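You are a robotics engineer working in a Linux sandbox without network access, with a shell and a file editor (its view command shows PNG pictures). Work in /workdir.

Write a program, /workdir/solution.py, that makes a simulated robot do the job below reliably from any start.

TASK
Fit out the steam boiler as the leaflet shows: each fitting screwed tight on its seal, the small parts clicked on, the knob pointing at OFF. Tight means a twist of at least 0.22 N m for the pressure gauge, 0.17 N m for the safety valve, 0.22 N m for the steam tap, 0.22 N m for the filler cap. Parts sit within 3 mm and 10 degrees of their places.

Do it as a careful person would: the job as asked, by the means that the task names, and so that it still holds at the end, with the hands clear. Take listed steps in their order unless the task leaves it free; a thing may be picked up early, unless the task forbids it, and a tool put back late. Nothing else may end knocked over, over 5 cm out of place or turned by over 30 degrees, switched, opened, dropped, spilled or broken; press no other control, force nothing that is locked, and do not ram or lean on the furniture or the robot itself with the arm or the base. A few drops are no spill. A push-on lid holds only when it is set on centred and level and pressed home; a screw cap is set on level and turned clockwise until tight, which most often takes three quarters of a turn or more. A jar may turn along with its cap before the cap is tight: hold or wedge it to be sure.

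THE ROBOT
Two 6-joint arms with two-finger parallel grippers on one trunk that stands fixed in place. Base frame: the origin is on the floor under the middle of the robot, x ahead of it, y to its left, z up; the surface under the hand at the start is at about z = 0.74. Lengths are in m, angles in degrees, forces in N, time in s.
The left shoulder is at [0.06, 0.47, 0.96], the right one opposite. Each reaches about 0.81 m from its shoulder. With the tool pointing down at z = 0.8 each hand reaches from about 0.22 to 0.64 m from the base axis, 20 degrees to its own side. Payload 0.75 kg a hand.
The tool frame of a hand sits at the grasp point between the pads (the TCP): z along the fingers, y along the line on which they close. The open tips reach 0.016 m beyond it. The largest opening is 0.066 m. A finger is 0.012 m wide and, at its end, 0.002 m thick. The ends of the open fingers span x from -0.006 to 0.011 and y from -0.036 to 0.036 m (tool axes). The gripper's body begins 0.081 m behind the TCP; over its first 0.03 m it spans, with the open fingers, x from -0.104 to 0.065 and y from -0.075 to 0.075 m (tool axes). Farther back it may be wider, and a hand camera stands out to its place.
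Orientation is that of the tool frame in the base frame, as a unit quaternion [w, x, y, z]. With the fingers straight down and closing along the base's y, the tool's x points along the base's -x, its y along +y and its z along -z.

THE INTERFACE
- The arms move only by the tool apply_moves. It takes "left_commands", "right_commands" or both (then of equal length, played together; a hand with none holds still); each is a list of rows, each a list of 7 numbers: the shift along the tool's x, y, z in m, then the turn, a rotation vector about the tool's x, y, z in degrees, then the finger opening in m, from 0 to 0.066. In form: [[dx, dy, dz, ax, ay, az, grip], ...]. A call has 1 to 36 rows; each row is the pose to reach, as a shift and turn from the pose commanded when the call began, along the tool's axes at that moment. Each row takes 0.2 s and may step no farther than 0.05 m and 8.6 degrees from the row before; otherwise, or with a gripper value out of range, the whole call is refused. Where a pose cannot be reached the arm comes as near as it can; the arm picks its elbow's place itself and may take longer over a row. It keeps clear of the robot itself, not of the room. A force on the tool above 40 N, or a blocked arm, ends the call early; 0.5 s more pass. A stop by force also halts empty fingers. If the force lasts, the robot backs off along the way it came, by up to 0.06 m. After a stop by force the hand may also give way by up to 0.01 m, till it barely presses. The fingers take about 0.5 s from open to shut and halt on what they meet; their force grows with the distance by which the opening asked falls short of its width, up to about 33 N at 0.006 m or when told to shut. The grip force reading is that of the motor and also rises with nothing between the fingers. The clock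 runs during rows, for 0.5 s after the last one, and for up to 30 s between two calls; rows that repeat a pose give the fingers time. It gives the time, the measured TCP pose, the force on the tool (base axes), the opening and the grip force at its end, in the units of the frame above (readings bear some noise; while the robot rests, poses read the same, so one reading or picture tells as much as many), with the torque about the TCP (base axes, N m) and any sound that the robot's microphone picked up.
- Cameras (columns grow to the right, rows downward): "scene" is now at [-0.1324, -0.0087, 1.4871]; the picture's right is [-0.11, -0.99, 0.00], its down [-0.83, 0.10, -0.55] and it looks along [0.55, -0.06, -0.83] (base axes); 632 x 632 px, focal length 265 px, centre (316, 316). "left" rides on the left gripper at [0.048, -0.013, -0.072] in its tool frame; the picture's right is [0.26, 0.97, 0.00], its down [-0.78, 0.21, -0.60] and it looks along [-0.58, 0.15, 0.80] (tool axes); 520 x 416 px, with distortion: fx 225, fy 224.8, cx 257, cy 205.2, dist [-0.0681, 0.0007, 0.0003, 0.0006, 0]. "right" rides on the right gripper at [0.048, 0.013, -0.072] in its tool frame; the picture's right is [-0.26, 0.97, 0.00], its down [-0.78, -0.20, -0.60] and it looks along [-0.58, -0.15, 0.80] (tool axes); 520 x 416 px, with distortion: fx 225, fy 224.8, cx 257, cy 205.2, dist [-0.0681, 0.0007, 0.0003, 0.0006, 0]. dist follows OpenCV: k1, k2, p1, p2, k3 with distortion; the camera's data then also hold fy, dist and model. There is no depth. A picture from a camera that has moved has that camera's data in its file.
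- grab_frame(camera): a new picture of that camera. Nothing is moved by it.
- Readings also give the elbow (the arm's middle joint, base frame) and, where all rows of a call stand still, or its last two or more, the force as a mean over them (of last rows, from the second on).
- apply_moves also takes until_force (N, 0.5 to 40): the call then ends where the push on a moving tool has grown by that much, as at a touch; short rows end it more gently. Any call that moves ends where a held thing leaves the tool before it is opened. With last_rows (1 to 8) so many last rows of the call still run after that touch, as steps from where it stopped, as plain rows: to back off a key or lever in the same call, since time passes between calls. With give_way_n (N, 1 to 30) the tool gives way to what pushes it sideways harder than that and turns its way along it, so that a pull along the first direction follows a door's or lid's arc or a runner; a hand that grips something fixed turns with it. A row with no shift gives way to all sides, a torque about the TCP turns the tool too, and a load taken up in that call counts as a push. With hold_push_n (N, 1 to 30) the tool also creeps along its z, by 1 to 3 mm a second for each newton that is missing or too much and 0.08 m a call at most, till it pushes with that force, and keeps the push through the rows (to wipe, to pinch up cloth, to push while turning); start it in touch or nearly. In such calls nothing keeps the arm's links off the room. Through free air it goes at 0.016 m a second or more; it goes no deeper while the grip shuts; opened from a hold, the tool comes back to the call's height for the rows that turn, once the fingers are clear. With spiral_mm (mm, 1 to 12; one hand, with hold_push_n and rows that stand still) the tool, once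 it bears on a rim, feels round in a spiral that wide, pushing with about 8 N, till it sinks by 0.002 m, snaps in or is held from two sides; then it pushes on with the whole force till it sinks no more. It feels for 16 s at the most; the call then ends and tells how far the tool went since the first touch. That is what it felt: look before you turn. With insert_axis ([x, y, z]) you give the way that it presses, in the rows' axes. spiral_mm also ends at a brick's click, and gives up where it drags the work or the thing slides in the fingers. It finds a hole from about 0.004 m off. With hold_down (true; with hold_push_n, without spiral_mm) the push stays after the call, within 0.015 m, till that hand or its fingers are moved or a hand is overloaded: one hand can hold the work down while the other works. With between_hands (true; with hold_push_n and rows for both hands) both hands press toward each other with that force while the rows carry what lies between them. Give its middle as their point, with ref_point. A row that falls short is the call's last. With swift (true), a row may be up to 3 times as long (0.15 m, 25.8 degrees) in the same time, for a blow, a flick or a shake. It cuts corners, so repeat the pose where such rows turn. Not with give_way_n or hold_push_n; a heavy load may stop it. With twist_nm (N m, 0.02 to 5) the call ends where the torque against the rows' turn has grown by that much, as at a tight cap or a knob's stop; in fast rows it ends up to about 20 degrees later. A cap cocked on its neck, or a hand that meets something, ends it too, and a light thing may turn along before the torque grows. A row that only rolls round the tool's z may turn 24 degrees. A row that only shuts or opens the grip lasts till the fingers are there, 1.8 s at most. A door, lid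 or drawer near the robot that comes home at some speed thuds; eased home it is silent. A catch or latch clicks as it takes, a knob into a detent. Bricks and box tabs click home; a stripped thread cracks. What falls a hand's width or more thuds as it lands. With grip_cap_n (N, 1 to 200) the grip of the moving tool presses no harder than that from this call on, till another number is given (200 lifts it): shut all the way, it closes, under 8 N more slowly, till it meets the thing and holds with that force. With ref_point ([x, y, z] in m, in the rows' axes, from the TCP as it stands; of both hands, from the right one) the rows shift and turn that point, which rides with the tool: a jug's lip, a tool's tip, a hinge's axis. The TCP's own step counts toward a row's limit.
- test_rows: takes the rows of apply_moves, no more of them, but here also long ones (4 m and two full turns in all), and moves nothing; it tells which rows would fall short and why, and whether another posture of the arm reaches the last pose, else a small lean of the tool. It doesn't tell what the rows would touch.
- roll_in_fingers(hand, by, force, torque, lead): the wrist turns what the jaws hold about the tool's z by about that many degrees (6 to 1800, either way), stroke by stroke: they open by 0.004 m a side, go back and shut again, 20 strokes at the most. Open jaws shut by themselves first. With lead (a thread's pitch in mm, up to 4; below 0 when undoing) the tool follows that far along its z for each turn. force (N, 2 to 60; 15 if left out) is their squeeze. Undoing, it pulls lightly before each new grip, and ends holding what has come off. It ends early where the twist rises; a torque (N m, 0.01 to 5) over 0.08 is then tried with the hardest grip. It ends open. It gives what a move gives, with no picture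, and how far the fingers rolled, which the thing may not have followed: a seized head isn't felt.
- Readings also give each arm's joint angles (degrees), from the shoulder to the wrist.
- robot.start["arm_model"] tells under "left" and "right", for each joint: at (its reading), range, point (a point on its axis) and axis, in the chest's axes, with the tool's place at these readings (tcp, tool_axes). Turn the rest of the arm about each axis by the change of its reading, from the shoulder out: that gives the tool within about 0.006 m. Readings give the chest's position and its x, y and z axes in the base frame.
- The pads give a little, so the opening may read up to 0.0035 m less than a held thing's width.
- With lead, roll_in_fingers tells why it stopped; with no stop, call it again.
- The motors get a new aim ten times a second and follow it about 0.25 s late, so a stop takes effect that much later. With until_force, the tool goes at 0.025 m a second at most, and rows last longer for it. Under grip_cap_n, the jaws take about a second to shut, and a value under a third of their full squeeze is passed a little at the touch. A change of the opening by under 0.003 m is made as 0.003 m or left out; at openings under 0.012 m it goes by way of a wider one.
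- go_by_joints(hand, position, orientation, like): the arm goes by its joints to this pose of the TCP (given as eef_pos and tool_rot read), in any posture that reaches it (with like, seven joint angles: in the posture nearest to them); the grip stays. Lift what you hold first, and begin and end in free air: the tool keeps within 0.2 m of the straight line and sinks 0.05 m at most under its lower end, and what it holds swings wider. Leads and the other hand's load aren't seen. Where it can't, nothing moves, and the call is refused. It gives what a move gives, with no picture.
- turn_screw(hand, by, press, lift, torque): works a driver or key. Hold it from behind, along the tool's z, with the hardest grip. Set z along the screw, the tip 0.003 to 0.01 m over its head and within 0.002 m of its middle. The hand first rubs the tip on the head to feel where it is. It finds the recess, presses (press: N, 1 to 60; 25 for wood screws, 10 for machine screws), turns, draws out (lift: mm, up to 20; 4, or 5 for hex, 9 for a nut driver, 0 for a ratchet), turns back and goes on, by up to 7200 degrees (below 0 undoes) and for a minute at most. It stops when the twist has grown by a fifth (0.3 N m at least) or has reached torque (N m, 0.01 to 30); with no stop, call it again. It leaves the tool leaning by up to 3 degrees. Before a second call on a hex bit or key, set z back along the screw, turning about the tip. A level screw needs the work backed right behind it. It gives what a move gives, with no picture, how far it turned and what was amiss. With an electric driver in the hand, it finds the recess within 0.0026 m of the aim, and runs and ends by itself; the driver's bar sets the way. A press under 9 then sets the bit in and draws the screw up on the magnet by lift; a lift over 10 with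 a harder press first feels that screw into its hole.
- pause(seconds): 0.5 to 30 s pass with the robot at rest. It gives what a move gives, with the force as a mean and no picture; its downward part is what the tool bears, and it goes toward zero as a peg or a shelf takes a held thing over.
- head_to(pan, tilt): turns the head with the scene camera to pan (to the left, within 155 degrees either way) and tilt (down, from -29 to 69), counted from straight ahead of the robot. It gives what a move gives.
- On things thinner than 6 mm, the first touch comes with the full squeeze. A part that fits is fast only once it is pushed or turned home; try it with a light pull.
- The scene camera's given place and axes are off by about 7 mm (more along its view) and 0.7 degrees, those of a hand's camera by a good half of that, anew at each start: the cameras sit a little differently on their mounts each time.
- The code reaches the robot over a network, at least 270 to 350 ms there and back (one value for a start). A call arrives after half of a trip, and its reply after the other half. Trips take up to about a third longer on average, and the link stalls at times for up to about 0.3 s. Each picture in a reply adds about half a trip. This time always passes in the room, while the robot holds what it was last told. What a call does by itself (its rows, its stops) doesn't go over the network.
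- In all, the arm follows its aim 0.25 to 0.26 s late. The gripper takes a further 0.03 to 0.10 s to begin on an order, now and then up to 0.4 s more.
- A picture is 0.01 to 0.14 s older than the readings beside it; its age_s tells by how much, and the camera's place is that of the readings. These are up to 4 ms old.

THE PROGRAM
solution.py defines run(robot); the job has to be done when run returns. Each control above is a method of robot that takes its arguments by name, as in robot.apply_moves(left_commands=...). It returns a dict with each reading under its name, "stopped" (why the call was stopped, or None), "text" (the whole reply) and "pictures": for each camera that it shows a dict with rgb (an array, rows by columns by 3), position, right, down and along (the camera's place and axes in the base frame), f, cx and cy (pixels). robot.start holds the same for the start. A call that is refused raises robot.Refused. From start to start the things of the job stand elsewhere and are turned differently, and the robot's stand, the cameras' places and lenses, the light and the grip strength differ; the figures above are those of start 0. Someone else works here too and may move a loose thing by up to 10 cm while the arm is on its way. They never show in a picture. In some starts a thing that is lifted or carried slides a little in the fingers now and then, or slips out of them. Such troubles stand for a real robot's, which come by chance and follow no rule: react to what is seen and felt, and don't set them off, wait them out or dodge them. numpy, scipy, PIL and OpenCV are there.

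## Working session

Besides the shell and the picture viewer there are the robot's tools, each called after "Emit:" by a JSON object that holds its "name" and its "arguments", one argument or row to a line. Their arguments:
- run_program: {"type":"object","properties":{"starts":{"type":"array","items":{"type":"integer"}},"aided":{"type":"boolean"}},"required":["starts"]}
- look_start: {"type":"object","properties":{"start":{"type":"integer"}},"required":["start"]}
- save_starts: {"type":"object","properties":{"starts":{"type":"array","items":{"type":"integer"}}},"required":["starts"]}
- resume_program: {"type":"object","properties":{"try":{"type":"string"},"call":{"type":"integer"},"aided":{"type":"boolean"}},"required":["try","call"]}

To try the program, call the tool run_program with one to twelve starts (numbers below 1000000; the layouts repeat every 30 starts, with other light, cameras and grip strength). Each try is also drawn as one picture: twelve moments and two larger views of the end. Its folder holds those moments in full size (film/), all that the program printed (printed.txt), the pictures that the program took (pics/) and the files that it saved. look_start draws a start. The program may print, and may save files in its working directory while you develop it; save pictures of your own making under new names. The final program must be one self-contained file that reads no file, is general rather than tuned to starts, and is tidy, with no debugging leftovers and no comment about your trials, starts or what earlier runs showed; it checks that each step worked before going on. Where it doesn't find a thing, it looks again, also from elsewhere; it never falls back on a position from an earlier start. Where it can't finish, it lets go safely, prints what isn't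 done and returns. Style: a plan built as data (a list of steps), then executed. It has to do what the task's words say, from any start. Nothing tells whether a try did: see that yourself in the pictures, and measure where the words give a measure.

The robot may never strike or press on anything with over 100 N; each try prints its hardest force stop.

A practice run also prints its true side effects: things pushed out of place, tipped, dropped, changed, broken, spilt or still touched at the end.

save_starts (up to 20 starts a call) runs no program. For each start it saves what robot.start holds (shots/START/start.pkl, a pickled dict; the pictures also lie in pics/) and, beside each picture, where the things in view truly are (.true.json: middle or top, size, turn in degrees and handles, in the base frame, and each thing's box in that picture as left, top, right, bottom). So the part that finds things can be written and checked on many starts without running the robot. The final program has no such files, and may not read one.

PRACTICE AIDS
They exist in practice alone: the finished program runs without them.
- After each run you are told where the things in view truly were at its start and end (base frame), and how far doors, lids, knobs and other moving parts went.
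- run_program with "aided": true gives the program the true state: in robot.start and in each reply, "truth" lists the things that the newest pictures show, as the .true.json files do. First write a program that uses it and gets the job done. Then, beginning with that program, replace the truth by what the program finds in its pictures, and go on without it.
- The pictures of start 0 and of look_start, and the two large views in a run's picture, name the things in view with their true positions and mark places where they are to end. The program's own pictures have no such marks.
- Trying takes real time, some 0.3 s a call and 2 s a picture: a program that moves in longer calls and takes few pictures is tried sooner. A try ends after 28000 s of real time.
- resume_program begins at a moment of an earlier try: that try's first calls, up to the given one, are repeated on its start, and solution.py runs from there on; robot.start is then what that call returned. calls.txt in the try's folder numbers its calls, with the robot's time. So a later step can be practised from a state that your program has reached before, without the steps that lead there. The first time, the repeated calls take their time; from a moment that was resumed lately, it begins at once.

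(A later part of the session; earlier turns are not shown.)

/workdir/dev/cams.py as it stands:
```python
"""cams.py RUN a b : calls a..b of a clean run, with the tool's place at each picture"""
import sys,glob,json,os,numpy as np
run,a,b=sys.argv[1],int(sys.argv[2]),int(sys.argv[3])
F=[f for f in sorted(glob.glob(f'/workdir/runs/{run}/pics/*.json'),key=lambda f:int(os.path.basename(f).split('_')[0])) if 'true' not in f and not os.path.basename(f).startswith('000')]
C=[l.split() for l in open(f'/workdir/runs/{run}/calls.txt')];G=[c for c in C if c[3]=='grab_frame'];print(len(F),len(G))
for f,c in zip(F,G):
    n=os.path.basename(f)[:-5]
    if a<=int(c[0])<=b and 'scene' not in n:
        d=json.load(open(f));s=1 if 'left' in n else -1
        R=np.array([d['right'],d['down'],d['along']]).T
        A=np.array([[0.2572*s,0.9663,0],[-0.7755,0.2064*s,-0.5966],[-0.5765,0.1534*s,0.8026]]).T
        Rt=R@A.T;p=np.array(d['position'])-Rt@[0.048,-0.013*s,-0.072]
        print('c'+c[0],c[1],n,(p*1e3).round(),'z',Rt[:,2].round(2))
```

Emit:
{"name": "run_program", "arguments": {
  "starts": [240,241,242,243,244,245]
}}

```text
start 240: the program ran to its end; ended at 2992 s after 1625 calls; force stops 0; side effects: none; picture: runs/104_start240/film.png
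truly, at the start (base frame, m): blue seal middle [0.454, 0.379, 0.764], turned -118.0 degrees; red seal middle [0.421, 0.317, 0.764], turned -118.0 degrees; green seal middle [0.52, 0.344, 0.764], turned -118.0 degrees; black seal middle [0.488, 0.282, 0.764], turned -118.0 degrees; strainer middle [0.291, 0.23, 0.759], turned 105.0 degrees; pressure gauge middle [0.568, -0.437, 0.762], turned 49.0 degrees; safety valve middle [0.642, -0.298, 0.753], turned 118.0 degrees; steam tap middle [0.306, -0.402, 0.751], turned 27.0 degrees; filler cap middle [0.57, -0.311, 0.773], turned 96.0 degrees; red handwheel middle [0.374, -0.261, 0.748], turned -95.0 degrees; green lamp lens middle [0.317, -0.007, 0.748], turned -40.0 degrees; heat knob middle [0.69, -0.182, 0.75], turned -176.0 degrees; blue outlet stopper middle [0.388, -0.466, 0.75], turned -123.0 degrees; stopper stand middle [0.305, -0.205, 0.75], turned -90.0 degrees; fitting board middle [0.5, -0.305, 0.75], turned -90.0 degrees
truly, at the end (base frame, m): red seal middle [0.494, 0.005, 0.847], turned 59.0 degrees; black seal middle [0.403, 0.104, 0.847], turned -106.0 degrees; pressure gauge middle [0.495, 0.105, 0.871], turned 120.0 degrees; safety valve middle [0.495, 0.005, 0.882], turned -160.0 degrees; steam tap middle [0.497, -0.089, 0.877], turned 67.0 degrees; filler cap middle [0.403, 0.105, 0.872], turned 89.0 degrees; red handwheel middle [0.495, -0.095, 0.904], turned 120.0 degrees; red lamp lens middle [0.429, 0.035, 0.849], turned -41.0 degrees; green lamp lens middle [0.383, 0.035, 0.849], turned -114.0 degrees; heat knob middle [0.4, -0.03, 0.85], turned -91.0 degrees; blue outlet stopper middle [0.403, -0.1, 0.862], turned 162.0 degrees; seal board middle [0.483, 0.335, 0.754], turned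 -116.0 degrees; stopper stand middle [0.305, -0.205, 0.75], turned -90.0 degrees; fitting board middle [0.5, -0.305, 0.75], turned -90.0 degrees
blue seal, try 1: the blue seal sits badly in the hand
The boiler is fitted out.

start 241: the program ran to its end; ended at 2183 s after 1254 calls; force stops 3, the hardest at 40 N; side effects: none; picture: runs/104_start241/film.png
truly, at the start (base frame, m): blue seal middle [0.508, 0.446, 0.764], turned -89.0 degrees; red seal middle [0.509, 0.376, 0.764], turned -89.0 degrees; black seal middle [0.584, 0.377, 0.764], turned -89.0 degrees; strainer middle [0.413, 0.493, 0.759], turned 37.0 degrees; pressure gauge middle [0.33, -0.059, 0.762], turned 100.0 degrees; safety valve middle [0.552, -0.322, 0.762], turned -156.0 degrees; filler cap middle [0.459, -0.173, 0.763], turned 165.0 degrees; red handwheel middle [0.369, 0.024, 0.748], turned -173.0 degrees; red lamp lens middle [0.399, 0.274, 0.748], turned -76.0 degrees; green lamp lens middle [0.341, 0.134, 0.748], turned -123.0 degrees; heat knob middle [0.592, -0.402, 0.75], turned -164.0 degrees; blue outlet stopper middle [0.36, -0.346, 0.75], turned -136.0 degrees; stopper stand middle [0.355, -0.155, 0.75], turned -90.0 degrees
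truly, at the end (base frame, m): 
green seal, try 1: the left arm was stopped: stopped in row 7 (left hand): the held thing left the tool; the commanded pose is now the measured one
green seal, try 2: the left arm was stopped: stopped in row 2 (left hand): the held thing left the tool; the commanded pose is now the measured one
filler cap, try 1: the right arm was stopped: stopped in row 9 (right hand): the held thing left the tool; the commanded pose is now the measured one
filler cap, try 2: the fingers missed the filler cap
filler cap, try 3: something is in the way of the left hand
filler cap, try 4: something is in the way of the left hand
filler cap, try 5: something is in the way of the left hand
filler cap, try 6: something is in the way of the left hand
filler cap, try 7: something is in the way of the left hand
filler cap, try 8: something is in the way of the left hand
filler cap, try 9: something is in the way of the left hand
filler cap, try 10: something is in the way of the left hand
Not fitted: filler cap, safety valve, steam tap, pressure gauge, red handwheel, green lens, red lens, blue stopper, heat knob

start 242: the program ran to its end; ended at 3913 s after 2050 calls; force stops 0; side effects: none; picture: runs/104_start242/film.png
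truly, at the start (base frame, m): blue seal middle [0.54, 0.315, 0.764], turned -68.0 degrees; red seal middle [0.566, 0.25, 0.764], turned -68.0 degrees; green seal middle [0.61, 0.343, 0.764], turned -68.0 degrees; black seal middle [0.636, 0.278, 0.764], turned -68.0 degrees; strainer middle [0.333, 0.272, 0.759], turned -127.0 degrees; pressure gauge middle [0.337, -0.143, 0.762], turned 113.0 degrees; safety valve middle [0.58, -0.449, 0.763], turned -31.0 degrees; steam tap middle [0.666, -0.078, 0.751], turned -86.0 degrees; filler cap middle [0.606, -0.383, 0.773], turned -116.0 degrees; red handwheel middle [0.528, -0.553, 0.748], turned -112.0 degrees; red lamp lens middle [0.327, 0.062, 0.748], turned -59.0 degrees; green lamp lens middle [0.562, 0.145, 0.748], turned 55.0 degrees; heat knob middle [0.336, -0.434, 0.75], turned 135.0 degrees; blue outlet stopper middle [0.421, -0.275, 0.75], turned 83.0 degrees; stopper stand middle [0.355, -0.255, 0.75], turned -90.0 degrees
truly, at the end (base frame, m): red seal middle [0.544, -0.044, 0.847], turned -61.0 degrees; green seal middle [0.545, -0.145, 0.847], turned 97.0 degrees; black seal middle [0.452, 0.056, 0.847], turned -32.0 degrees; pressure gauge middle [0.545, 0.055, 0.871], turned 121.0 degrees; safety valve middle [0.545, -0.045, 0.882], turned -99.0 degrees; steam tap middle [0.549, -0.14, 0.877], turned 50.0 degrees; filler cap middle [0.453, 0.055, 0.872], turned 2.0 degrees; red handwheel middle [0.545, -0.145, 0.904], turned 45.0 degrees; red lamp lens middle [0.479, -0.015, 0.849], turned -65.0 degrees; green lamp lens middle [0.433, -0.015, 0.849], turned 90.0 degrees; heat knob middle [0.45, -0.08, 0.85], turned -90.0 degrees; blue outlet stopper middle [0.453, -0.15, 0.862], turned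 161.0 degrees; stopper stand middle [0.355, -0.255, 0.75], turned -90.0 degrees; fitting board middle [0.577, -0.393, 0.75], turned -90.0 degrees
green seal, try 1: the right arm was stopped: stopped in row 20 (right hand): the held thing left the tool; the commanded pose is now the measured one
safety valve, try 1: the right arm was stopped: stopped in row 10 (right hand): the held thing left the tool; the commanded pose is now the measured one
The boiler is fitted out.

start 243: the program ran to its end; ended at 3009 s after 1618 calls; force stops 0; side effects: none; picture: runs/104_start243/film.png
truly, at the start (base frame, m): blue seal middle [0.525, 0.284, 0.764], turned -96.0 degrees; red seal middle [0.518, 0.215, 0.764], turned -96.0 degrees; green seal middle [0.6, 0.277, 0.764], turned -96.0 degrees; black seal middle [0.593, 0.207, 0.764], turned -96.0 degrees; strainer middle [0.365, 0.198, 0.759], turned -171.0 degrees; pressure gauge middle [0.68, -0.437, 0.762], turned -82.0 degrees; safety valve middle [0.655, -0.26, 0.753], turned 134.0 degrees; steam tap middle [0.36, -0.508, 0.751], turned -130.0 degrees; filler cap middle [0.564, -0.52, 0.763], turned -152.0 degrees; red handwheel middle [0.465, -0.489, 0.748], turned -86.0 degrees; red lamp lens middle [0.48, 0.363, 0.748], turned 23.0 degrees; green lamp lens middle [0.403, 0.263, 0.748], turned -41.0 degrees; heat knob middle [0.363, -0.137, 0.75], turned -179.0 degrees; blue outlet stopper middle [0.347, 0.147, 0.75], turned 113.0 degrees; stopper stand middle [0.355, -0.255, 0.75], turned -90.0 degrees; fitting board middle [0.537, -0.354, 0.75], turned -99.0 degrees
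truly, at the end (base frame, m): black seal middle [0.452, 0.055, 0.847], turned -153.0 degrees; pressure gauge middle [0.545, 0.055, 0.871], turned -59.0 degrees; safety valve middle [0.545, -0.045, 0.882], turned -110.0 degrees; steam tap middle [0.549, -0.14, 0.877], turned 51.0 degrees; filler cap middle [0.453, 0.055, 0.872], turned -164.0 degrees; red handwheel middle [0.545, -0.145, 0.904], turned 45.0 degrees; red lamp lens middle [0.479, -0.015, 0.849], turned 81.0 degrees; green lamp lens middle [0.433, -0.015, 0.849], turned -176.0 degrees; heat knob middle [0.45, -0.08, 0.85], turned -90.0 degrees; blue outlet stopper middle [0.453, -0.15, 0.862], turned 143.0 degrees; stopper stand middle [0.355, -0.255, 0.75], turned -90.0 degrees; fitting board middle [0.537, -0.354, 0.75], turned -99.0 degrees
The boiler is fitted out.

start 244: the program ran to its end; ended at 4316 s after 2358 calls; force stops 41, the hardest at 40 N; side effects: none; picture: runs/104_start244/film.png
truly, at the start (base frame, m): red seal middle [0.545, 0.313, 0.764], turned -58.0 degrees; green seal middle [0.571, 0.412, 0.764], turned -58.0 degrees; black seal middle [0.609, 0.353, 0.764], turned -58.0 degrees; strainer middle [0.352, 0.345, 0.759], turned 160.0 degrees; safety valve middle [0.307, -0.347, 0.753], turned 113.0 degrees; steam tap middle [0.301, -0.278, 0.751], turned -166.0 degrees; filler cap middle [0.648, -0.114, 0.763], turned 159.0 degrees; red handwheel middle [0.414, -0.27, 0.748], turned 94.0 degrees; green lamp lens middle [0.324, 0.14, 0.748], turned -125.0 degrees; heat knob middle [0.337, -0.037, 0.75], turned -26.0 degrees; blue outlet stopper middle [0.516, -0.121, 0.75], turned -1.0 degrees; stopper stand middle [0.355, -0.155, 0.75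], turned -90.0 degrees; fitting board middle [0.55, -0.255, 0.75], turned -90.0 degrees; seal board middle [0.56, 0.364, 0.754], turned -58.0 degrees
truly, at the end (base frame, m): blue seal middle [0.544, 0.155, 0.847], turned 73.0 degrees; red seal middle [0.545, 0.055, 0.847], turned -66.0 degrees; green seal middle [0.545, -0.045, 0.847], turned 144.0 degrees; pressure gauge middle [0.545, 0.155, 0.871], turned 119.0 degrees; safety valve middle [0.545, 0.055, 0.882], turned 111.0 degrees; steam tap middle [0.546, -0.039, 0.877], turned 82.0 degrees; filler cap middle [0.453, 0.155, 0.872], turned -20.0 degrees; red handwheel middle [0.545, -0.045, 0.904], turned -76.0 degrees; red lamp lens middle [0.479, 0.085, 0.849], turned 28.0 degrees; green lamp lens middle [0.433, 0.085, 0.849], turned -121.0 degrees; heat knob middle [0.45, 0.02, 0.85], turned -90.0 degrees; blue outlet stopper middle [0.453, -0.05, 0.862], turned -171.0 degrees; stopper stand middle [0.355, -0.155, 0.75], turned -90.0 degrees; seal board middle [0.573, 0.332, 0.754], turned -67.0 degrees; fitting board middle [0.55, -0.255, 0.75], turned -90.0 degrees
pressure gauge, try 1: the fingers missed the pressure gauge
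green seal, try 1: something is in the way of the left hand
green seal, try 2: the green seal is not seen on its site
red seal, try 1: the red seal is not where it was
The boiler is fitted out.

start 245: the program ran to its end; ended at 3152 s after 1693 calls; force stops 0; side effects: none; picture: runs/104_start245/film.png
truly, at the start (base frame, m): blue seal middle [0.488, 0.408, 0.764], turned -101.0 degrees; red seal middle [0.475, 0.34, 0.764], turned -101.0 degrees; green seal middle [0.562, 0.394, 0.764], turned -101.0 degrees; black seal middle [0.549, 0.326, 0.764], turned -101.0 degrees; strainer middle [0.343, 0.398, 0.759], turned -115.0 degrees; pressure gauge middle [0.604, -0.074, 0.762], turned -105.0 degrees; safety valve middle [0.354, -0.378, 0.753], turned -91.0 degrees; steam tap middle [0.525, -0.177, 0.751], turned 84.0 degrees; filler cap middle [0.359, -0.439, 0.763], turned -54.0 degrees; red handwheel middle [0.306, -0.247, 0.748], turned 153.0 degrees; red lamp lens middle [0.296, 0.169, 0.748], turned 131.0 degrees; heat knob middle [0.724, -0.221, 0.75], turned 177.0 degrees; blue outlet stopper middle [0.383, -0.137, 0.75], turned 97.0 degrees; stopper stand middle [0.305, -0.155, 0.75], turned -90.0 degrees; seal board middle [0.521, 0.366, 0.754], turned -101.0 degrees; fitting board middle [0.439, -0.294, 0.75], turned -81.0 degrees
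truly, at the end (base frame, m): red seal middle [0.495, 0.055, 0.847], turned 72.0 degrees; green seal middle [0.495, -0.044, 0.847], turned -68.0 degrees; pressure gauge middle [0.495, 0.155, 0.871], turned -14.0 degrees; safety valve middle [0.495, 0.055, 0.882], turned 100.0 degrees; steam tap middle [0.5, -0.042, 0.877], turned 34.0 degrees; filler cap middle [0.403, 0.155, 0.872], turned 139.0 degrees; red handwheel middle [0.495, -0.045, 0.904], turned -120.0 degrees; red lamp lens middle [0.429, 0.085, 0.849], turned -7.0 degrees; green lamp lens middle [0.383, 0.085, 0.849], turned 13.0 degrees; heat knob middle [0.4, 0.02, 0.85], turned -92.0 degrees; blue outlet stopper middle [0.403, -0.05, 0.862], turned 170.0 degrees; fitting board middle [0.439, -0.294, 0.75], turned -82.0 degrees; seal board middle [0.526, 0.342, 0.754], turned -104.0 degrees; stopper stand middle [0.305, -0.155, 0.75], turned -90.0 degrees
pressure gauge, try 1: something is in the way of the right hand
steam tap, try 1: the steam tap is not seen on its site
The boiler is fitted out.
```

View /workdir/runs/104_start241/film.png

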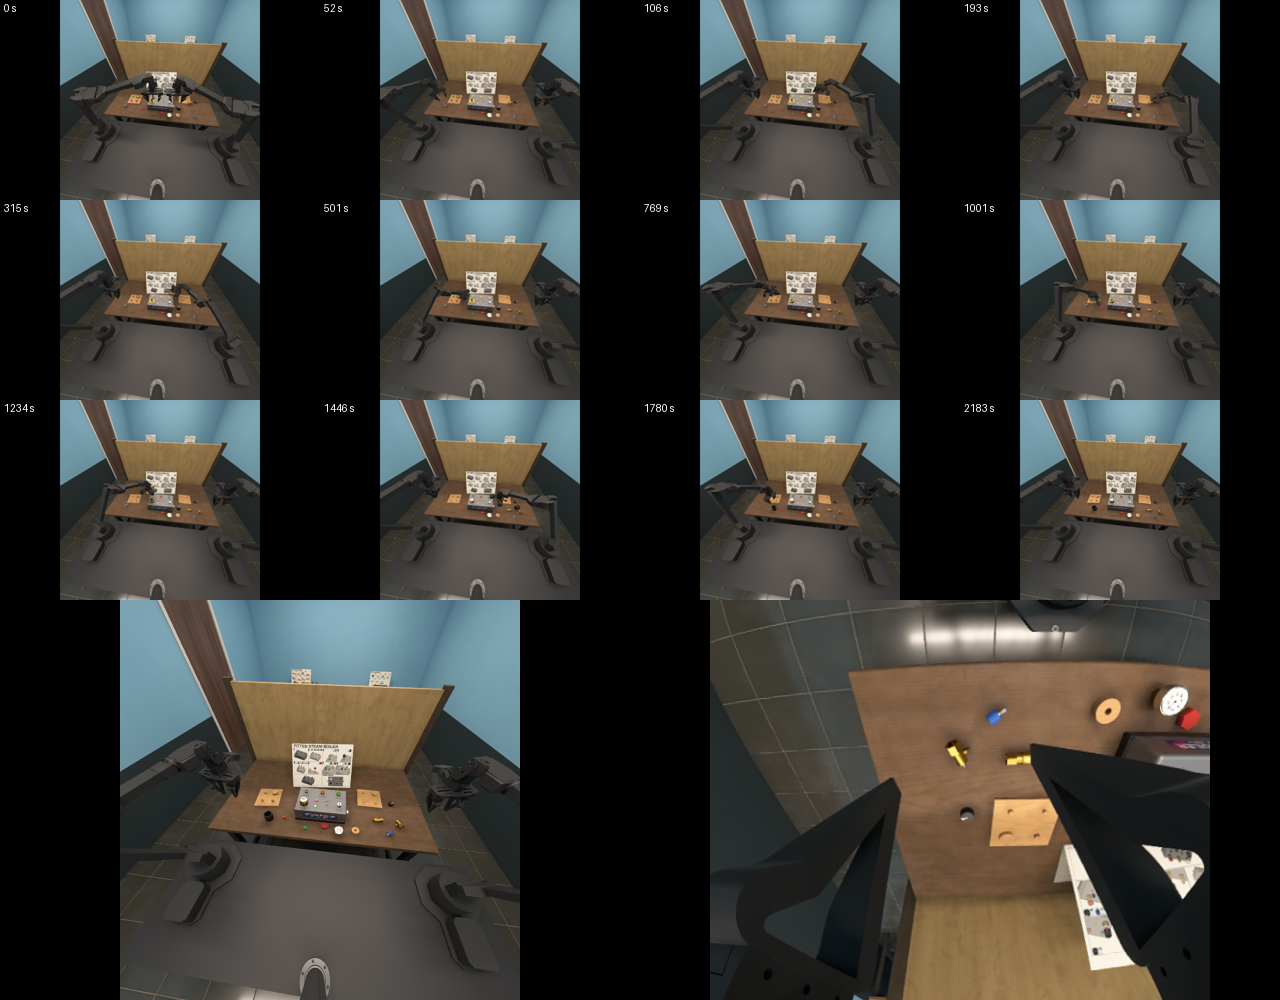

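```bash
cd /workdir; ls runs/104_start241 | head; ls runs/104_start241/pics | grep png | tail -60 | tr '\n' ' '; grep -n -i "left the tool\|stopp" runs/104_start241/calls.txt | head -20; tail -5 runs/104_start241/calls.txt | cut -c1-300; cat src/m_run.py
```

```text
calls.txt
film
film.png
pics
printed.txt
solution.py
622_left.png 632_left.png 635_left.png 637_left.png 642_left.png 664_left.png 668_right.png 674_right.png 698_right.png 702_left.png 704_left.png 714_left.png 716_left.png 722_left.png 727_left.png 732_left.png 746_left.png 749_left.png 751_left.png 756_left.png 781_left.png 784_left.png 791_left.png 815_left.png 817_left.png 819_left.png 826_left.png 828_left.png 832_left.png 838_left.png 859_left.png 862_right.png 864_right.png 872_right.png 879_right.png 881_right.png 884_right.png 888_left.png 890_left.png 893_right.png 895_right.png 908_right.png 910_right.png 912_right.png 914_right.png 916_right.png 925_right.png 927_right.png 936_right.png 939_left.png 941_left.png 948_left.png 951_left.png 966_left.png 982_left.png 984_left.png 986_left.png 988_left.png 990_left.png 998_left.png 1250 2174.9 s apply_moves
1251 2176.8 s apply_moves
1252 2178.3 s apply_moves
1253 2181.7 s apply_moves
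1254 2182.8 s apply_moves


def attempt(action):
    for _ in range(3):
        try:
            action()
            return True
        except Trouble as trouble:
            print(f'{action.__name__}: {trouble}')
    return False


def run(robot):
    fitter = Fitter(robot)
    if attempt(fitter.survey):
        for step in PLAN:
            if not fitter.carry_out(step) and step in FITTING:
                break
        attempt(fitter.withdraw)
    missing = [step.part for step in FITTING if not fitter.things[step.part].fitted]
    print('Not fitted: ' + ', '.join(missing) if missing else 'The boiler is fitted out.')
```

```bash
cd /workdir; ls runs/104_start241/pics | grep png | sort -n | tail -75 | tr '\n' ' '; cat dev/pp.py; cat src/l_plan.py
```

```text
881_right.png 884_right.png 888_left.png 890_left.png 893_right.png 895_right.png 908_right.png 910_right.png 912_right.png 914_right.png 916_right.png 925_right.png 927_right.png 936_right.png 939_left.png 941_left.png 948_left.png 951_left.png 966_left.png 982_left.png 984_left.png 986_left.png 988_left.png 990_left.png 998_left.png 1000_left.png 1007_left.png 1024_left.png 1026_left.png 1028_left.png 1030_left.png 1032_left.png 1040_left.png 1042_left.png 1057_left.png 1073_left.png 1076_left.png 1078_left.png 1080_left.png 1082_left.png 1092_left.png 1094_left.png 1109_left.png 1124_left.png 1126_left.png 1128_left.png 1131_left.png 1134_left.png 1141_left.png 1143_left.png 1157_left.png 1176_left.png 1178_left.png 1180_left.png 1183_left.png 1185_left.png 1194_left.png 1197_left.png 1205_left.png 1219_left.png 1221_left.png 1223_left.png 1225_left.png 1227_left.png 1233_left.png 1235_left.png 1250_left.png 1268_left.png 1270_left.png 1272_left.png 1275_left.png 1277_left.png 1284_left.png 1286_left.png 1301_left.png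 import sys,cv2,glob,numpy as np,os
run=sys.argv[1];K=float(os.environ.get('K',.7));ims=[]
for c in sys.argv[2:]:
    f=glob.glob(f'/workdir/runs/{run}/pics/{int(c):03d}_*.png')[0];im=cv2.imread(f)
    im=cv2.resize(np.ascontiguousarray(im[::-1,::-1]),(int(520*K),int(416*K)),interpolation=cv2.INTER_AREA);cv2.putText(im,c,(3,14),0,.5,(255,255,255),1);ims.append(im)
n=min(3,len(ims))
while len(ims)%n: ims.append(0*ims[0])
cv2.imwrite('/tmp/m.png',np.vstack([np.hstack(ims[i:i+n]) for i in range(0,len(ims),n)]))


# ---------------------------------------------------------------------------- the job

# Heights are in mm over the boiler's top, for a part's lower end: where it enters its site, where it comes to
# rest by its own weight, and where it sits when it is home. The twist, in N m, makes a fitting tight; the spins
# are the steps of AZIMUTHS by which a part may be turned on its site.
Step = namedtuple('Step', 'action part site entry rest seat twist spins', defaults=[0, range(len(AZIMUTHS))])
FITTING = [
    Step(Fitter.lay_seal, 'black seal', 'WATER', 30.8, 30.0, 4.6),
    Step(Fitter.lay_seal, 'green seal', 'STEAM', 22.8, 22.0, 4.6),
    Step(Fitter.lay_seal, 'red seal', 'SAFETY', 22.8, 21.5, 4.6),
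    Step(Fitter.lay_seal, 'blue seal', 'GAUGE', 22.8, 21.5, 4.6),
    Step(Fitter.drop_in, 'strainer', 'WATER', 30.8, 8.8, 8.8),
    Step(Fitter.screw_on, 'filler cap', 'WATER', 30.8, 14.6, 8.6, twist=0.22),
    Step(Fitter.screw_on, 'safety valve', 'SAFETY', 22.8, 13.1, 8.6, twist=0.17),
    Step(Fitter.screw_on, 'steam tap', 'STEAM', 22.8, 13.1, 8.6, twist=0.22, spins=[*range(2, 7), *range(14, 19)]),
    Step(Fitter.screw_on, 'pressure gauge', 'GAUGE', 22.8, 13.1, 8.6, twist=0.22),
    Step(Fitter.click_on, 'red handwheel', 'STEAM', 66.1, 56.5, 55.0),
    Step(Fitter.click_on, 'green lens', 'green post', 8.6, 2.5, 0.0),
    Step(Fitter.click_on, 'red lens', 'red post', 8.6, 2.5, 0.0),
    Step(Fitter.click_on, 'blue stopper', 'OUTLET', 20.0, 5.0, 2.9),
    Step(Fitter.click_and_point, 'heat knob', 'knob pin', 11.8, 2.5, 0.0, spins=[0]),
]
LAYING_READY = [step._replace(action=Fitter.lay_ready) for step in FITTING[6:] + FITTING[4:6]]
PLAN = 2 * LAYING_READY + FITTING  # twice, as one part may bar another's way
```

```bash
cd /workdir; cat src/j_hands.py
```

```text
# ---------------------------------------------------------------------------- taking and setting down


def unspun(T, like):
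    """T turned about its own axis to be as near as it can to another pose."""
    return T @ rot('z', heading(T[:3, :3].T @ like[:3, 0]))


def on_boiler(site, height):
    """The pose, in the boiler's frame, of an upright thing on a site with its lower end that high (mm)."""
    return shift(*np.array([*SITES[site], height]) * MM)


class Handler(Planner):
    """Takes things, carries them and sets them down, looking before and after."""

    def set_grip(self, arm, width, force=200):
        arm.grip = width
        arm.command([arm.aim], wait=1, grip_cap_n=force)

    def shut(self, arm, thing, hold, force):
        self.set_grip(arm, 0, force)
        if abs(arm.width + 0.0015 - hold.width) > 0.0045 or arm.width < 0.002:
            raise Trouble(f'the fingers missed the {thing.name}')

    def slide(self, arm, T, pace=0.3):
        arm.insist(arm.slide(T, pace=pace))

    def rise(self, arm, height=HOVER, pace=0.3):
        self.slide(arm, arm.tool_at(lifted(arm, arm.q, height)), pace)

    def hover(self, arm, T, opening):
        """Brings an empty hand to just above a tool pose."""
        arm.grip = arm.spread = opening
        self.go(arm, arm.joints_for(above(T, HOVER)))

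    def merit(self, thing, T, view, outlines):
        """How well a fit is borne out by edges and colours."""
        backdrop, T = Backdrop(view, self.bodies(view, [thing])), inverse(self.camera(view)) @ T
        return agreement(outlines) + 0.3 * backdrop.overlap(thing.shape, T[None])[0]

    def refit(self, thing, T, views, doubt):
        """Fits a thing that is close to T, whichever way its spout or its mark points."""
        T, outlines = self.refine(thing, T, views, doubt, reaches=(8, 6, 4, 3, 2, 2))
        if thing.period >= 180:
            return self.refine(thing, self.best_spin(thing, T, views, thing.shape), views, doubt, reaches=(4, 2))
        return T, outlines

    def confirm(self, thing, views):
        """Refits a resting thing to close views of it."""
        doubt = self.rest_doubt(thing, thing.T, 0.003, 4) * [1, 1, 1, 1.5, 1.5, 1, 1]
        T, outlines = self.refit(thing, thing.T, views, doubt)
        merit = self.merit(thing, T, views[-1], outlines)
        if merit < 0.5:
            wider = self.try_at(thing, thing.T, [Backdrop(view, self.bodies(view, [thing])) for view in views])
            merit, T = wider if wider[0] > merit + 0.05 else (merit, T)
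        if merit < FAINT:
            raise Trouble(f'the {thing.name} is not where it was')
        thing.T = T

    def take(self, thing, grasp):
        arm, hold, planned, views, self.last_taken = grasp.arm, grasp.hold, thing.T, [], thing
        thing.tried_at.append(thing.centre)
        self.hover(arm, planned @ grasp.tool, hold.opening(0.007))
        for height in (0.016, 0.008):
            views.append(self.look(arm))
            self.confirm(thing, views)
            target = (unspun(thing.T, planned) if hold.any_spin else thing.T) @ grasp.tool
            if norm(gap(target, planned @ grasp.tool)[3:]) > 35:
                raise Trouble(f'the {thing.name} lies otherwise than it seemed')
            self.slide(arm, above(target, height), 0.1)
        lower = min(len(thing.tried_at) - 1, 2) * MM * thing.is_ring
        arm.home_in(above(target, -lower), grasp.point, (0.6 if hold.loose else 0.8) * MM)
        if hold.loose:
            self.set_grip(arm, hold.width + 0.004)
            self.set_grip(arm, hold.width)
        elif hold.roll:  # a wedged ring would kick back under the full squeeze
            self.set_grip(arm, 3.1 * MM)
        else:
            self.shut(arm, thing, hold, thing.squeeze)
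        in_hand = inverse(arm.tool) @ (thing.T if thing.period else unspun(thing.T, planned))
        off_centre = apply(in_hand @ grasp.tool, grasp.point)[1]
        arm.held, arm.grasp, arm.in_hand = thing, grasp, shift(y=-off_centre) @ in_hand
        if thing.is_ring:
            arm.ease_up(7 * MM, grasp.point)
        if hold.roll:
            self.shut(arm, thing, hold, thing.squeeze)
        self.rise(arm, pace=0.12)
        view = self.look(arm)
        try:
            self.check_hand(arm, view)
        except Trouble:
            self.confirm(thing, [view])
            arm.held = None
            raise Trouble(f'the {thing.name} has stayed where it was') from None
        thing.tried_at = []

    def check_hand(self, arm, view):
        """Measures how the held thing sits between the fingers. That it has slid or swung is believed only where
        this fits the picture clearly better. A cradled ring cannot be beyond the tips."""
        thing, grasp, guess, back = arm.held, arm.grasp, arm.in_hand, inverse(arm.mount)
        pivot, others, eye = apply(grasp.tool, grasp.point), self.bodies(view, [thing]), arm.mount[:3, 3]
        doubt = np.diag([2 * MM, 0.5 * MM, 2 * MM, 6 if grasp.hold.aside else 1.5, 5, 1.5, 4]) ** 2
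        backdrop = Backdrop(view, others)

        def place(x):
            return back @ vary(guess, pivot, x)

        def judged(start, spread, handicap=0.0):
            x, _, outlines = fit([(view, thing.shape, place, others)], spread, start, (9, 7, 5, 3, 2, 2))
            return self.merit(thing, arm.tool @ vary(guess, pivot, x), view, outlines) - handicap, vary(guess, pivot, x)

        fits = [judged(None, doubt)]
        if not thing.is_ring:
            fits.append(judged(None, doubt * [0.25, 1, 0.25, 0.01, 0.001, 0.01, 1], -0.02 if thing.tilts[0] else -0.06))
        if fits[0][0] < (SURE if thing.is_ring else LIKELY):
            fits.append(judged(search(lambda x: backdrop.overlap(thing.shape, place(x)), 4 * doubt)[0], 4 * doubt, 0.08))
        merit, T = max(fits, key=lambda found: found[0])
        if merit < (0.5 if arm.cradling else 0.18):
            raise Trouble(f'the {thing.name} is not seen in the hand')
        if arm.cradling:
            ray = apply(T, thing.middle) - eye
            T = pose(ray * min(0, (TIP[2] - eye[2]) / ray[2] - 1)) @ T
        arm.in_hand = view.in_hand = T if thing.period else unspun(T, inverse(grasp.tool))

    def let_go(self, arm):
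        thing = arm.held
        thing.T, arm.held = arm.tool @ arm.in_hand, None
        self.set_grip(arm, arm.grasp.hold.opening(0.004), thing.squeeze)
        self.rise(arm)

    def landing(self, arm, place):
        """The tool pose that sets the held thing at a place, as nearly so as leaves the hand room and reach."""
        thing, planned, bulks = arm.held, place @ arm.grasp.tool, self.bulks()
        slip, pivot = gap(place @ inverse(arm.in_hand), planned), apply(planned, arm.grasp.point)
        for share in (0,) if arm.grasp.hold.roll else (1, 0.6, 0.3, 0):
            T = nudge(planned, slip * share * [0, 0, 0, 1, 1, 1], pivot)
            T = pose(apply(place, thing.middle) - apply(T @ arm.in_hand, thing.middle)) @ T
            tips = apply(T, hand_balls(arm.width)[:6, :3] * np.array([[[1, 1, 1]], [[1, -1, 1]]]))[..., 2].min()
            T = above(T, TABLE - min(thing.lowest(T @ arm.in_hand) + 0.5 * MM, tips))
            if clearance(T, hand_balls(arm.width + 0.008), bulks)[0] > MM and slack(arm.joints_for(T)) > 2:
                break
        return T

    def set_down(self, arm, place, looking=True):
        """Sets the held thing on the table."""
        thing, drop = arm.held, place @ arm.grasp.hold.drops[arm.grasp.index[3]]
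        self.go(arm, arm.joints_for(above(self.landing(arm, drop), HOVER)))
        if looking:
            self.check_hand(arm, self.look(arm))
        target = self.landing(arm, drop)
        try:
            self.slide(arm, above(target, 0.01), 0.15)
            arm.sink(target, apply(arm.in_hand, thing.middle))
        except Trouble:
            if arm.held.lowest(arm.tool @ arm.in_hand) > TABLE + 0.025:
                raise
            arm.relax()
        self.let_go(arm)
        thing.T = pose((thing.centre - apply(drop, thing.middle)) * [1, 1, 0]) @ place
        if looking:
            self.confirm(thing, [self.look(arm)])

    def bring(self, thing, goals):
        """Gets a thing into a hand that suits one of the goals, which are poses with the costs of the grasps there;
        returns that arm and that pose."""
        self.dislodge(thing)
        for _ in range(5):
            cost, grasp, place, final = self.plan_transfer(thing, goals, self.bulks([thing]))
            if np.isinf(cost):
                raise Crowded(f'no hand can bring the {thing.name} to its place')
            thing.trying = [grasp.index]
            self.take(thing, grasp)
            if final:
                return grasp.arm, place
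            self.set_down(grasp.arm, place)
        raise Trouble(f'the {thing.name} does not come to lie well')

    def move_aside(self, thing):
        self.dislodge(thing)
        self.set_down(*self.bring(thing, self.parking(thing, thing.tilts[:1])))

    def takeable(self, thing):
        """Whether a hand has an easy grasp on a loose thing. One that keeps staying where it lies is better
        shoved first."""
        if thing.T is None or thing.fitted:
            return False
        failures = sum(norm(place - thing.centre) < 0.008 for place in thing.tried_at)
        return failures < 2 + 2 * lies_flat(thing, thing.T) \
            and self.taking_costs(thing, thing.T, self.bulks([thing])).min() < TAKEABLE

    def shove(self, thing, shove):
        arm, planned, end = shove.pusher.arm, thing.centre, shove.pusher.end
        q, start = arm.joints_for(shove.tool), apply(shove.tool, end)
        lift = UP * max(HOVER, thing.surface(thing.T)[:, 2].max() + 0.02 - start[2])
        arm.grip, arm.spread, thing.balked = 0, arm.spread if arm.held else 0, thing.balked or shove.cost > 3
        self.go(arm, q + stiff_step(arm.side, q, end, lift))
        arm.relax()
        view = self.look(arm)
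        if arm.held is not None:
            self.check_hand(arm, view)
            end = pusher(arm, arm.held, arm.in_hand).end
        with suppress(Trouble):  # the pusher may hide the thing
            self.confirm(thing, [view])
        start += (thing.centre - planned) * [1, 1, 0]
        arm.creep(start + lift - 0.01 * UP, end)
        back = 0.014
        if lies_flat(thing, thing.T):
            corners = pusher(arm, arm.held, arm.in_hand).load[:, :3]
            heights = apply(arm.tool, corners)[:, 2]
            end, start[2], back = corners[heights < heights.min() + 2 * MM].mean(0), thing.lowest(thing.T), 2 * MM
        if arm.sink(pose(start + MM * UP - apply(arm.tool, end)) @ arm.tool, end, patience=6) < 0.008:
            arm.creep(start + shove.way * SHOVE, end)
            start += shove.way * (SHOVE - back)
            arm.creep(start + 0.1 * lift, end)
            thing.T, thing.tried_at, thing.balked = pose(shove.way * (SHOVE - 0.01)) @ thing.T, [], False
        if arm.q[2] < STRETCHED:
            arm.creep(start + lift, end)
        low = (start + lift - apply(arm.tool, end))[2]
        if low > 0.015:
            self.rise(arm, low, 0.12)
        if arm.held is None and clearance(arm.tool, hand_balls(WIDE), self.bulks())[0] < 0.01:
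            self.rise(arm, 0.08, 0.2)
        self.find(thing)

    def pry(self, ring, under):
        """Lifts one side of a ring over the top of its peg with one fingertip, and tips it off."""
        arm, tip, tools, frame = self.plan_pry(ring, under, self.bulks([ring]))
        self.hover(arm, frame @ tools[0], PRYING)
        views, board = [], self.things['seal board']
        for height in (0.02, 0.012):
            views.append(self.look(arm))
            self.confirm(ring, views)
            frame[:3, 3] = *ring.T[:2, 3], np.clip(ring.T[2, 3] - TABLE - PEG_SEAT, -MM, MM) + TABLE + PEG_SEAT
            self.slide(arm, above(frame @ tools[0], height), 0.1)
        for tool in tools[:2]:
            arm.home_in(frame @ tool, tip, 1.2 * MM)
        arm.ease_up(2.5 * MM, tip)
        for tool in tools[2:]:
            self.slide(arm, frame @ tool, 0.04)
        self.rise(arm, pace=0.1)
        before = board.centre
        self.find(ring)
        self.dragged += board.centre - before

    def dislodge(self, thing):
        """Shoves a thing that no hand can take till one can: with the fingertips, or else with a long part as a rake.
        Parts that are in the way of that are moved aside. A ring is pried off its peg."""
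        shoves, moved = 0, [thing]
        for under in np.linspace(4, 6.4, 4) * MM:
            if on_peg(thing, thing.T) and not self.takeable(thing):
                self.pry(thing, under)
        while not self.takeable(thing):
            bulks, shoves = self.bulks([thing]), shoves + 1
            escapes = self.escapes(thing, bulks)
            pushers = [pusher(arm, arm.held, arm.in_hand) for arm in self.arms.values() if arm.held or not thing.balked]
            shove = self.plan_shove(pushers, thing, escapes, bulks)
            if shove.pusher and shoves < 16:
                self.shove(thing, shove)
            elif self.taking_costs(thing, thing.T, bulks).min() < np.inf:
                break
            elif shoves >= 16 or not self.get_help(thing, escapes, moved):
                thing.balked = False
                raise Trouble(f'no hand can get at the {thing.name}')
        if shoves:
            self.clear_hands()

    def get_help(self, thing, escapes, moved):
        """Takes a rake with which the thing can be shoved, or else moves one more of its neighbours aside."""
        self.clear_hands()
        for rake in (self.things[name] for name in RAKES):
            if self.takeable(rake):
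                goals = [(rake.T, self.rake_costs(rake, thing, escapes, self.bulks([thing, rake])))]
                if self.plan_transfer(rake, goals, self.bulks([rake]))[0] < np.inf:
                    return self.bring(rake, goals)
        return self.make_room(thing.centre, moved)

    def make_room(self, place, moved):
        """Moves aside the loose part that is nearest to a place, of those not yet moved."""
        for other in sorted(self.placed(moved), key=lambda other: norm(other.centre - place)):
            if norm(other.centre - place) < 0.2 and other.holds and not on_peg(other, other.T) and self.takeable(other):
                moved.append(other)
                self.move_aside(other)
                return True
        return False

    def clear_hands(self):
        """Gets the hands empty and up in free air; returns the places where what they held may be."""
        places = []
        for arm in self.arms.values():
            thing, low = arm.held, arm.tool[2, 3] < 0.98
            if low or thing is not None:
                arm.relax()
            if thing is not None:
                places.append(apply(arm.tool @ arm.in_hand, thing.middle))
                arm.held = thing if arm.width > 0.002 else None
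            if arm.held is None and arm.grip < arm.spread:
                self.set_grip(arm, arm.spread)
            if low and not arm.slide(arm.tool_at(lifted(arm, arm.q, HOVER)), pace=0.12):
                arm.relax()
                arm.held = None
                self.set_grip(arm, min(arm.spread + 0.01, WIDE))
                self.rise(arm, pace=0.12)
            if arm.held is not None:
                place, costs = min(self.parking(thing), key=lambda stop: stop[1][arm.grasp.index])
                self.set_down(arm, place if np.isfinite(costs[arm.grasp.index]) else thing.T, looking=False)
                places.append(thing.centre)
            if arm.tool[2, 3] < 0.96:
                self.travel(arm, lifted(arm, arm.q, 0.08), None)
        return places

    def boiler_seen(self, view, site):
        """The boiler's pose as this one view shows it, which holds for small moves of that arm."""
        guess, back, centre = self.boiler, inverse(self.camera(view)), np.r_[SITES[site], 0] * MM
        doubt, others = np.diag([1.5 * MM] * 3 + [0.5] * 3 + [0.01]) ** 2, self.boiler_target(view)[3]

        def place(x):
            return back @ vary(guess, centre, x)

        x = fit([(view, BOILER_MARKS, place, others + [(BOILER_CASE, back @ guess)])], doubt, reaches=(7, 5, 3, 2))[0]
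        return vary(guess, centre, fit([(view, BOILER, place, others)], doubt, x, (2, 2))[0])

    def sight(self, arm, site, rest):
        """Looks at the held thing and the boiler; returns the tool pose that puts the thing at a pose on a site."""
        view = self.look(arm)
        self.check_hand(arm, view)
        target = self.boiler_seen(view, site) @ rest @ inverse(arm.in_hand)
        if clearance(target, hand_balls(arm.width), self.bulks())[0] < -3 * MM or slack(arm.joints_for(target)) < -6:
            raise Trouble(f'the {arm.held.name} sits badly in the hand')
        return target

    def line_up(self, arm, site, rest, entry):
        """Brings the held thing over a site, its lower end just above the entry; returns the tool pose at which
        it would rest there in a pose given in the boiler's frame."""
        clear = entry - arm.held.lowest(rest)
        self.go(arm, arm.joints_for(above(self.boiler @ rest @ inverse(arm.in_hand), clear + 0.03)))
        for tries in range(4):
            for height, across in ((14, 3), (4, 1.5), (3, 0.45)):
                target = self.sight(arm, site, rest)
                arm.home_in(above(target, clear + height * MM), arm.in_hand[:3, 3], across * MM)
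            if norm(arm.error(target, arm.in_hand[:3, 3])[:2]) < (0.7 + 0.3 * tries) * MM:
                return target
            self.rise(arm, 0.022)
        raise Trouble(f'the {arm.held.name} does not come into line')

    def inspect(self, arm, thing, site):
        """Looks for a thing at each height at which it may be on its site; returns its pose from that site."""
        view = self.look(arm)
        seen = self.boiler_seen(view, site) @ inverse(self.boiler)
        tipping = 4 if thing.is_ring else 1
        doubt, best = np.array([0.8 * MM, 0.8 * MM, 2.5 * MM, tipping, tipping, 0.1, 8]), (0.0, None)
        for start in sorted(thing.haunts, key=lambda T: abs(T[2, 3] - thing.T[2, 3])):
            if best[0] < SURE or thing.is_ring:
                T, outlines = self.refit(thing, seen @ unspun(start, thing.T), [view], doubt)
                best = max(best, (self.merit(thing, T, view, outlines), T), key=lambda found: found[0])
        merit, T = best
        if merit < FAINT:
            raise Trouble(f'the {thing.name} is not seen on its site')
        thing.T = inverse(seen) @ T
        return inverse(self.boiler @ on_boiler(site, 0)) @ thing.T
```

```bash
cd /workdir; python dev/pp.py 104_start241 936 941 948 951 966 990 998 1000 1007 1040 1042 1057; python dev/cams.py 104_start241 900 1060 | tail -50
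```

```text
210 210
c908 1600.1 966_left [455. 168. 935.] z [-0.05  0.03 -1.  ]
c923 1626.8 982_left [459. 175. 954.] z [-0.1  -0.03 -0.99]
c925 1630.9 984_left [375. 376. 858.] z [-0.04 -0.28 -0.96]
c927 1634.4 986_left [388. 170. 927.] z [ 0.22 -0.01 -0.98]
c929 1638.9 988_left [390. 371. 828.] z [-0.28 -0.14 -0.95]
c931 1641.7 990_left [393. 376. 804.] z [-0.28 -0.14 -0.95]
c939 1653.2 998_left [393. 372. 827.] z [-0.27 -0.13 -0.95]
c941 1657.4 1000_left [458. 170. 949.] z [-0.18 -0.19 -0.97]
c948 1665.6 1007_left [457. 167. 934.] z [-0.17 -0.19 -0.97]
c964 1694.9 1024_left [456. 192. 924.] z [ 0.31 -0.42 -0.85]
c966 1699.2 1026_left [390. 379. 860.] z [ 0.06 -0.04 -1.  ]
c968 1702.8 1028_left [440. 142. 960.] z [ 0.12  0.04 -0.99]
c970 1710.8 1030_left [388. 364. 829.] z [-0.03 -0.26 -0.96]
c972 1713.4 1032_left [389. 366. 806.] z [-0.03 -0.26 -0.96]
c980 1725.0 1040_left [389. 368. 827.] z [-0.03 -0.26 -0.96]
c982 1728.5 1042_left [454. 160. 949.] z [ 0.02 -0.22 -0.97]
c997 1746.9 1057_left [455. 160. 934.] z [ 0.02 -0.22 -0.98]
c1013 1777.0 1073_left [448. 162. 936.] z [ 0.34 -0.3  -0.89]
c1015 1780.3 1076_left [410. 381. 869.] z [ 0.01  0.09 -1.  ]
c1017 1784.0 1078_left [453. 171. 928.] z [ 0.14 -0.08 -0.99]
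c1019 1790.9 1080_left [390. 370. 826.] z [ 0.   -0.52 -0.85]
c1021 1793.9 1082_left [390. 370. 804.] z [ 0.01 -0.53 -0.85]
c1031 1807.8 1092_left [388. 370. 825.] z [-0.01 -0.52 -0.85]
c1033 1811.3 1094_left [452. 167. 944.] z [-0.06 -0.49 -0.87]
c1048 1829.8 1109_left [452. 167. 928.] z [-0.06 -0.48 -0.87]
```

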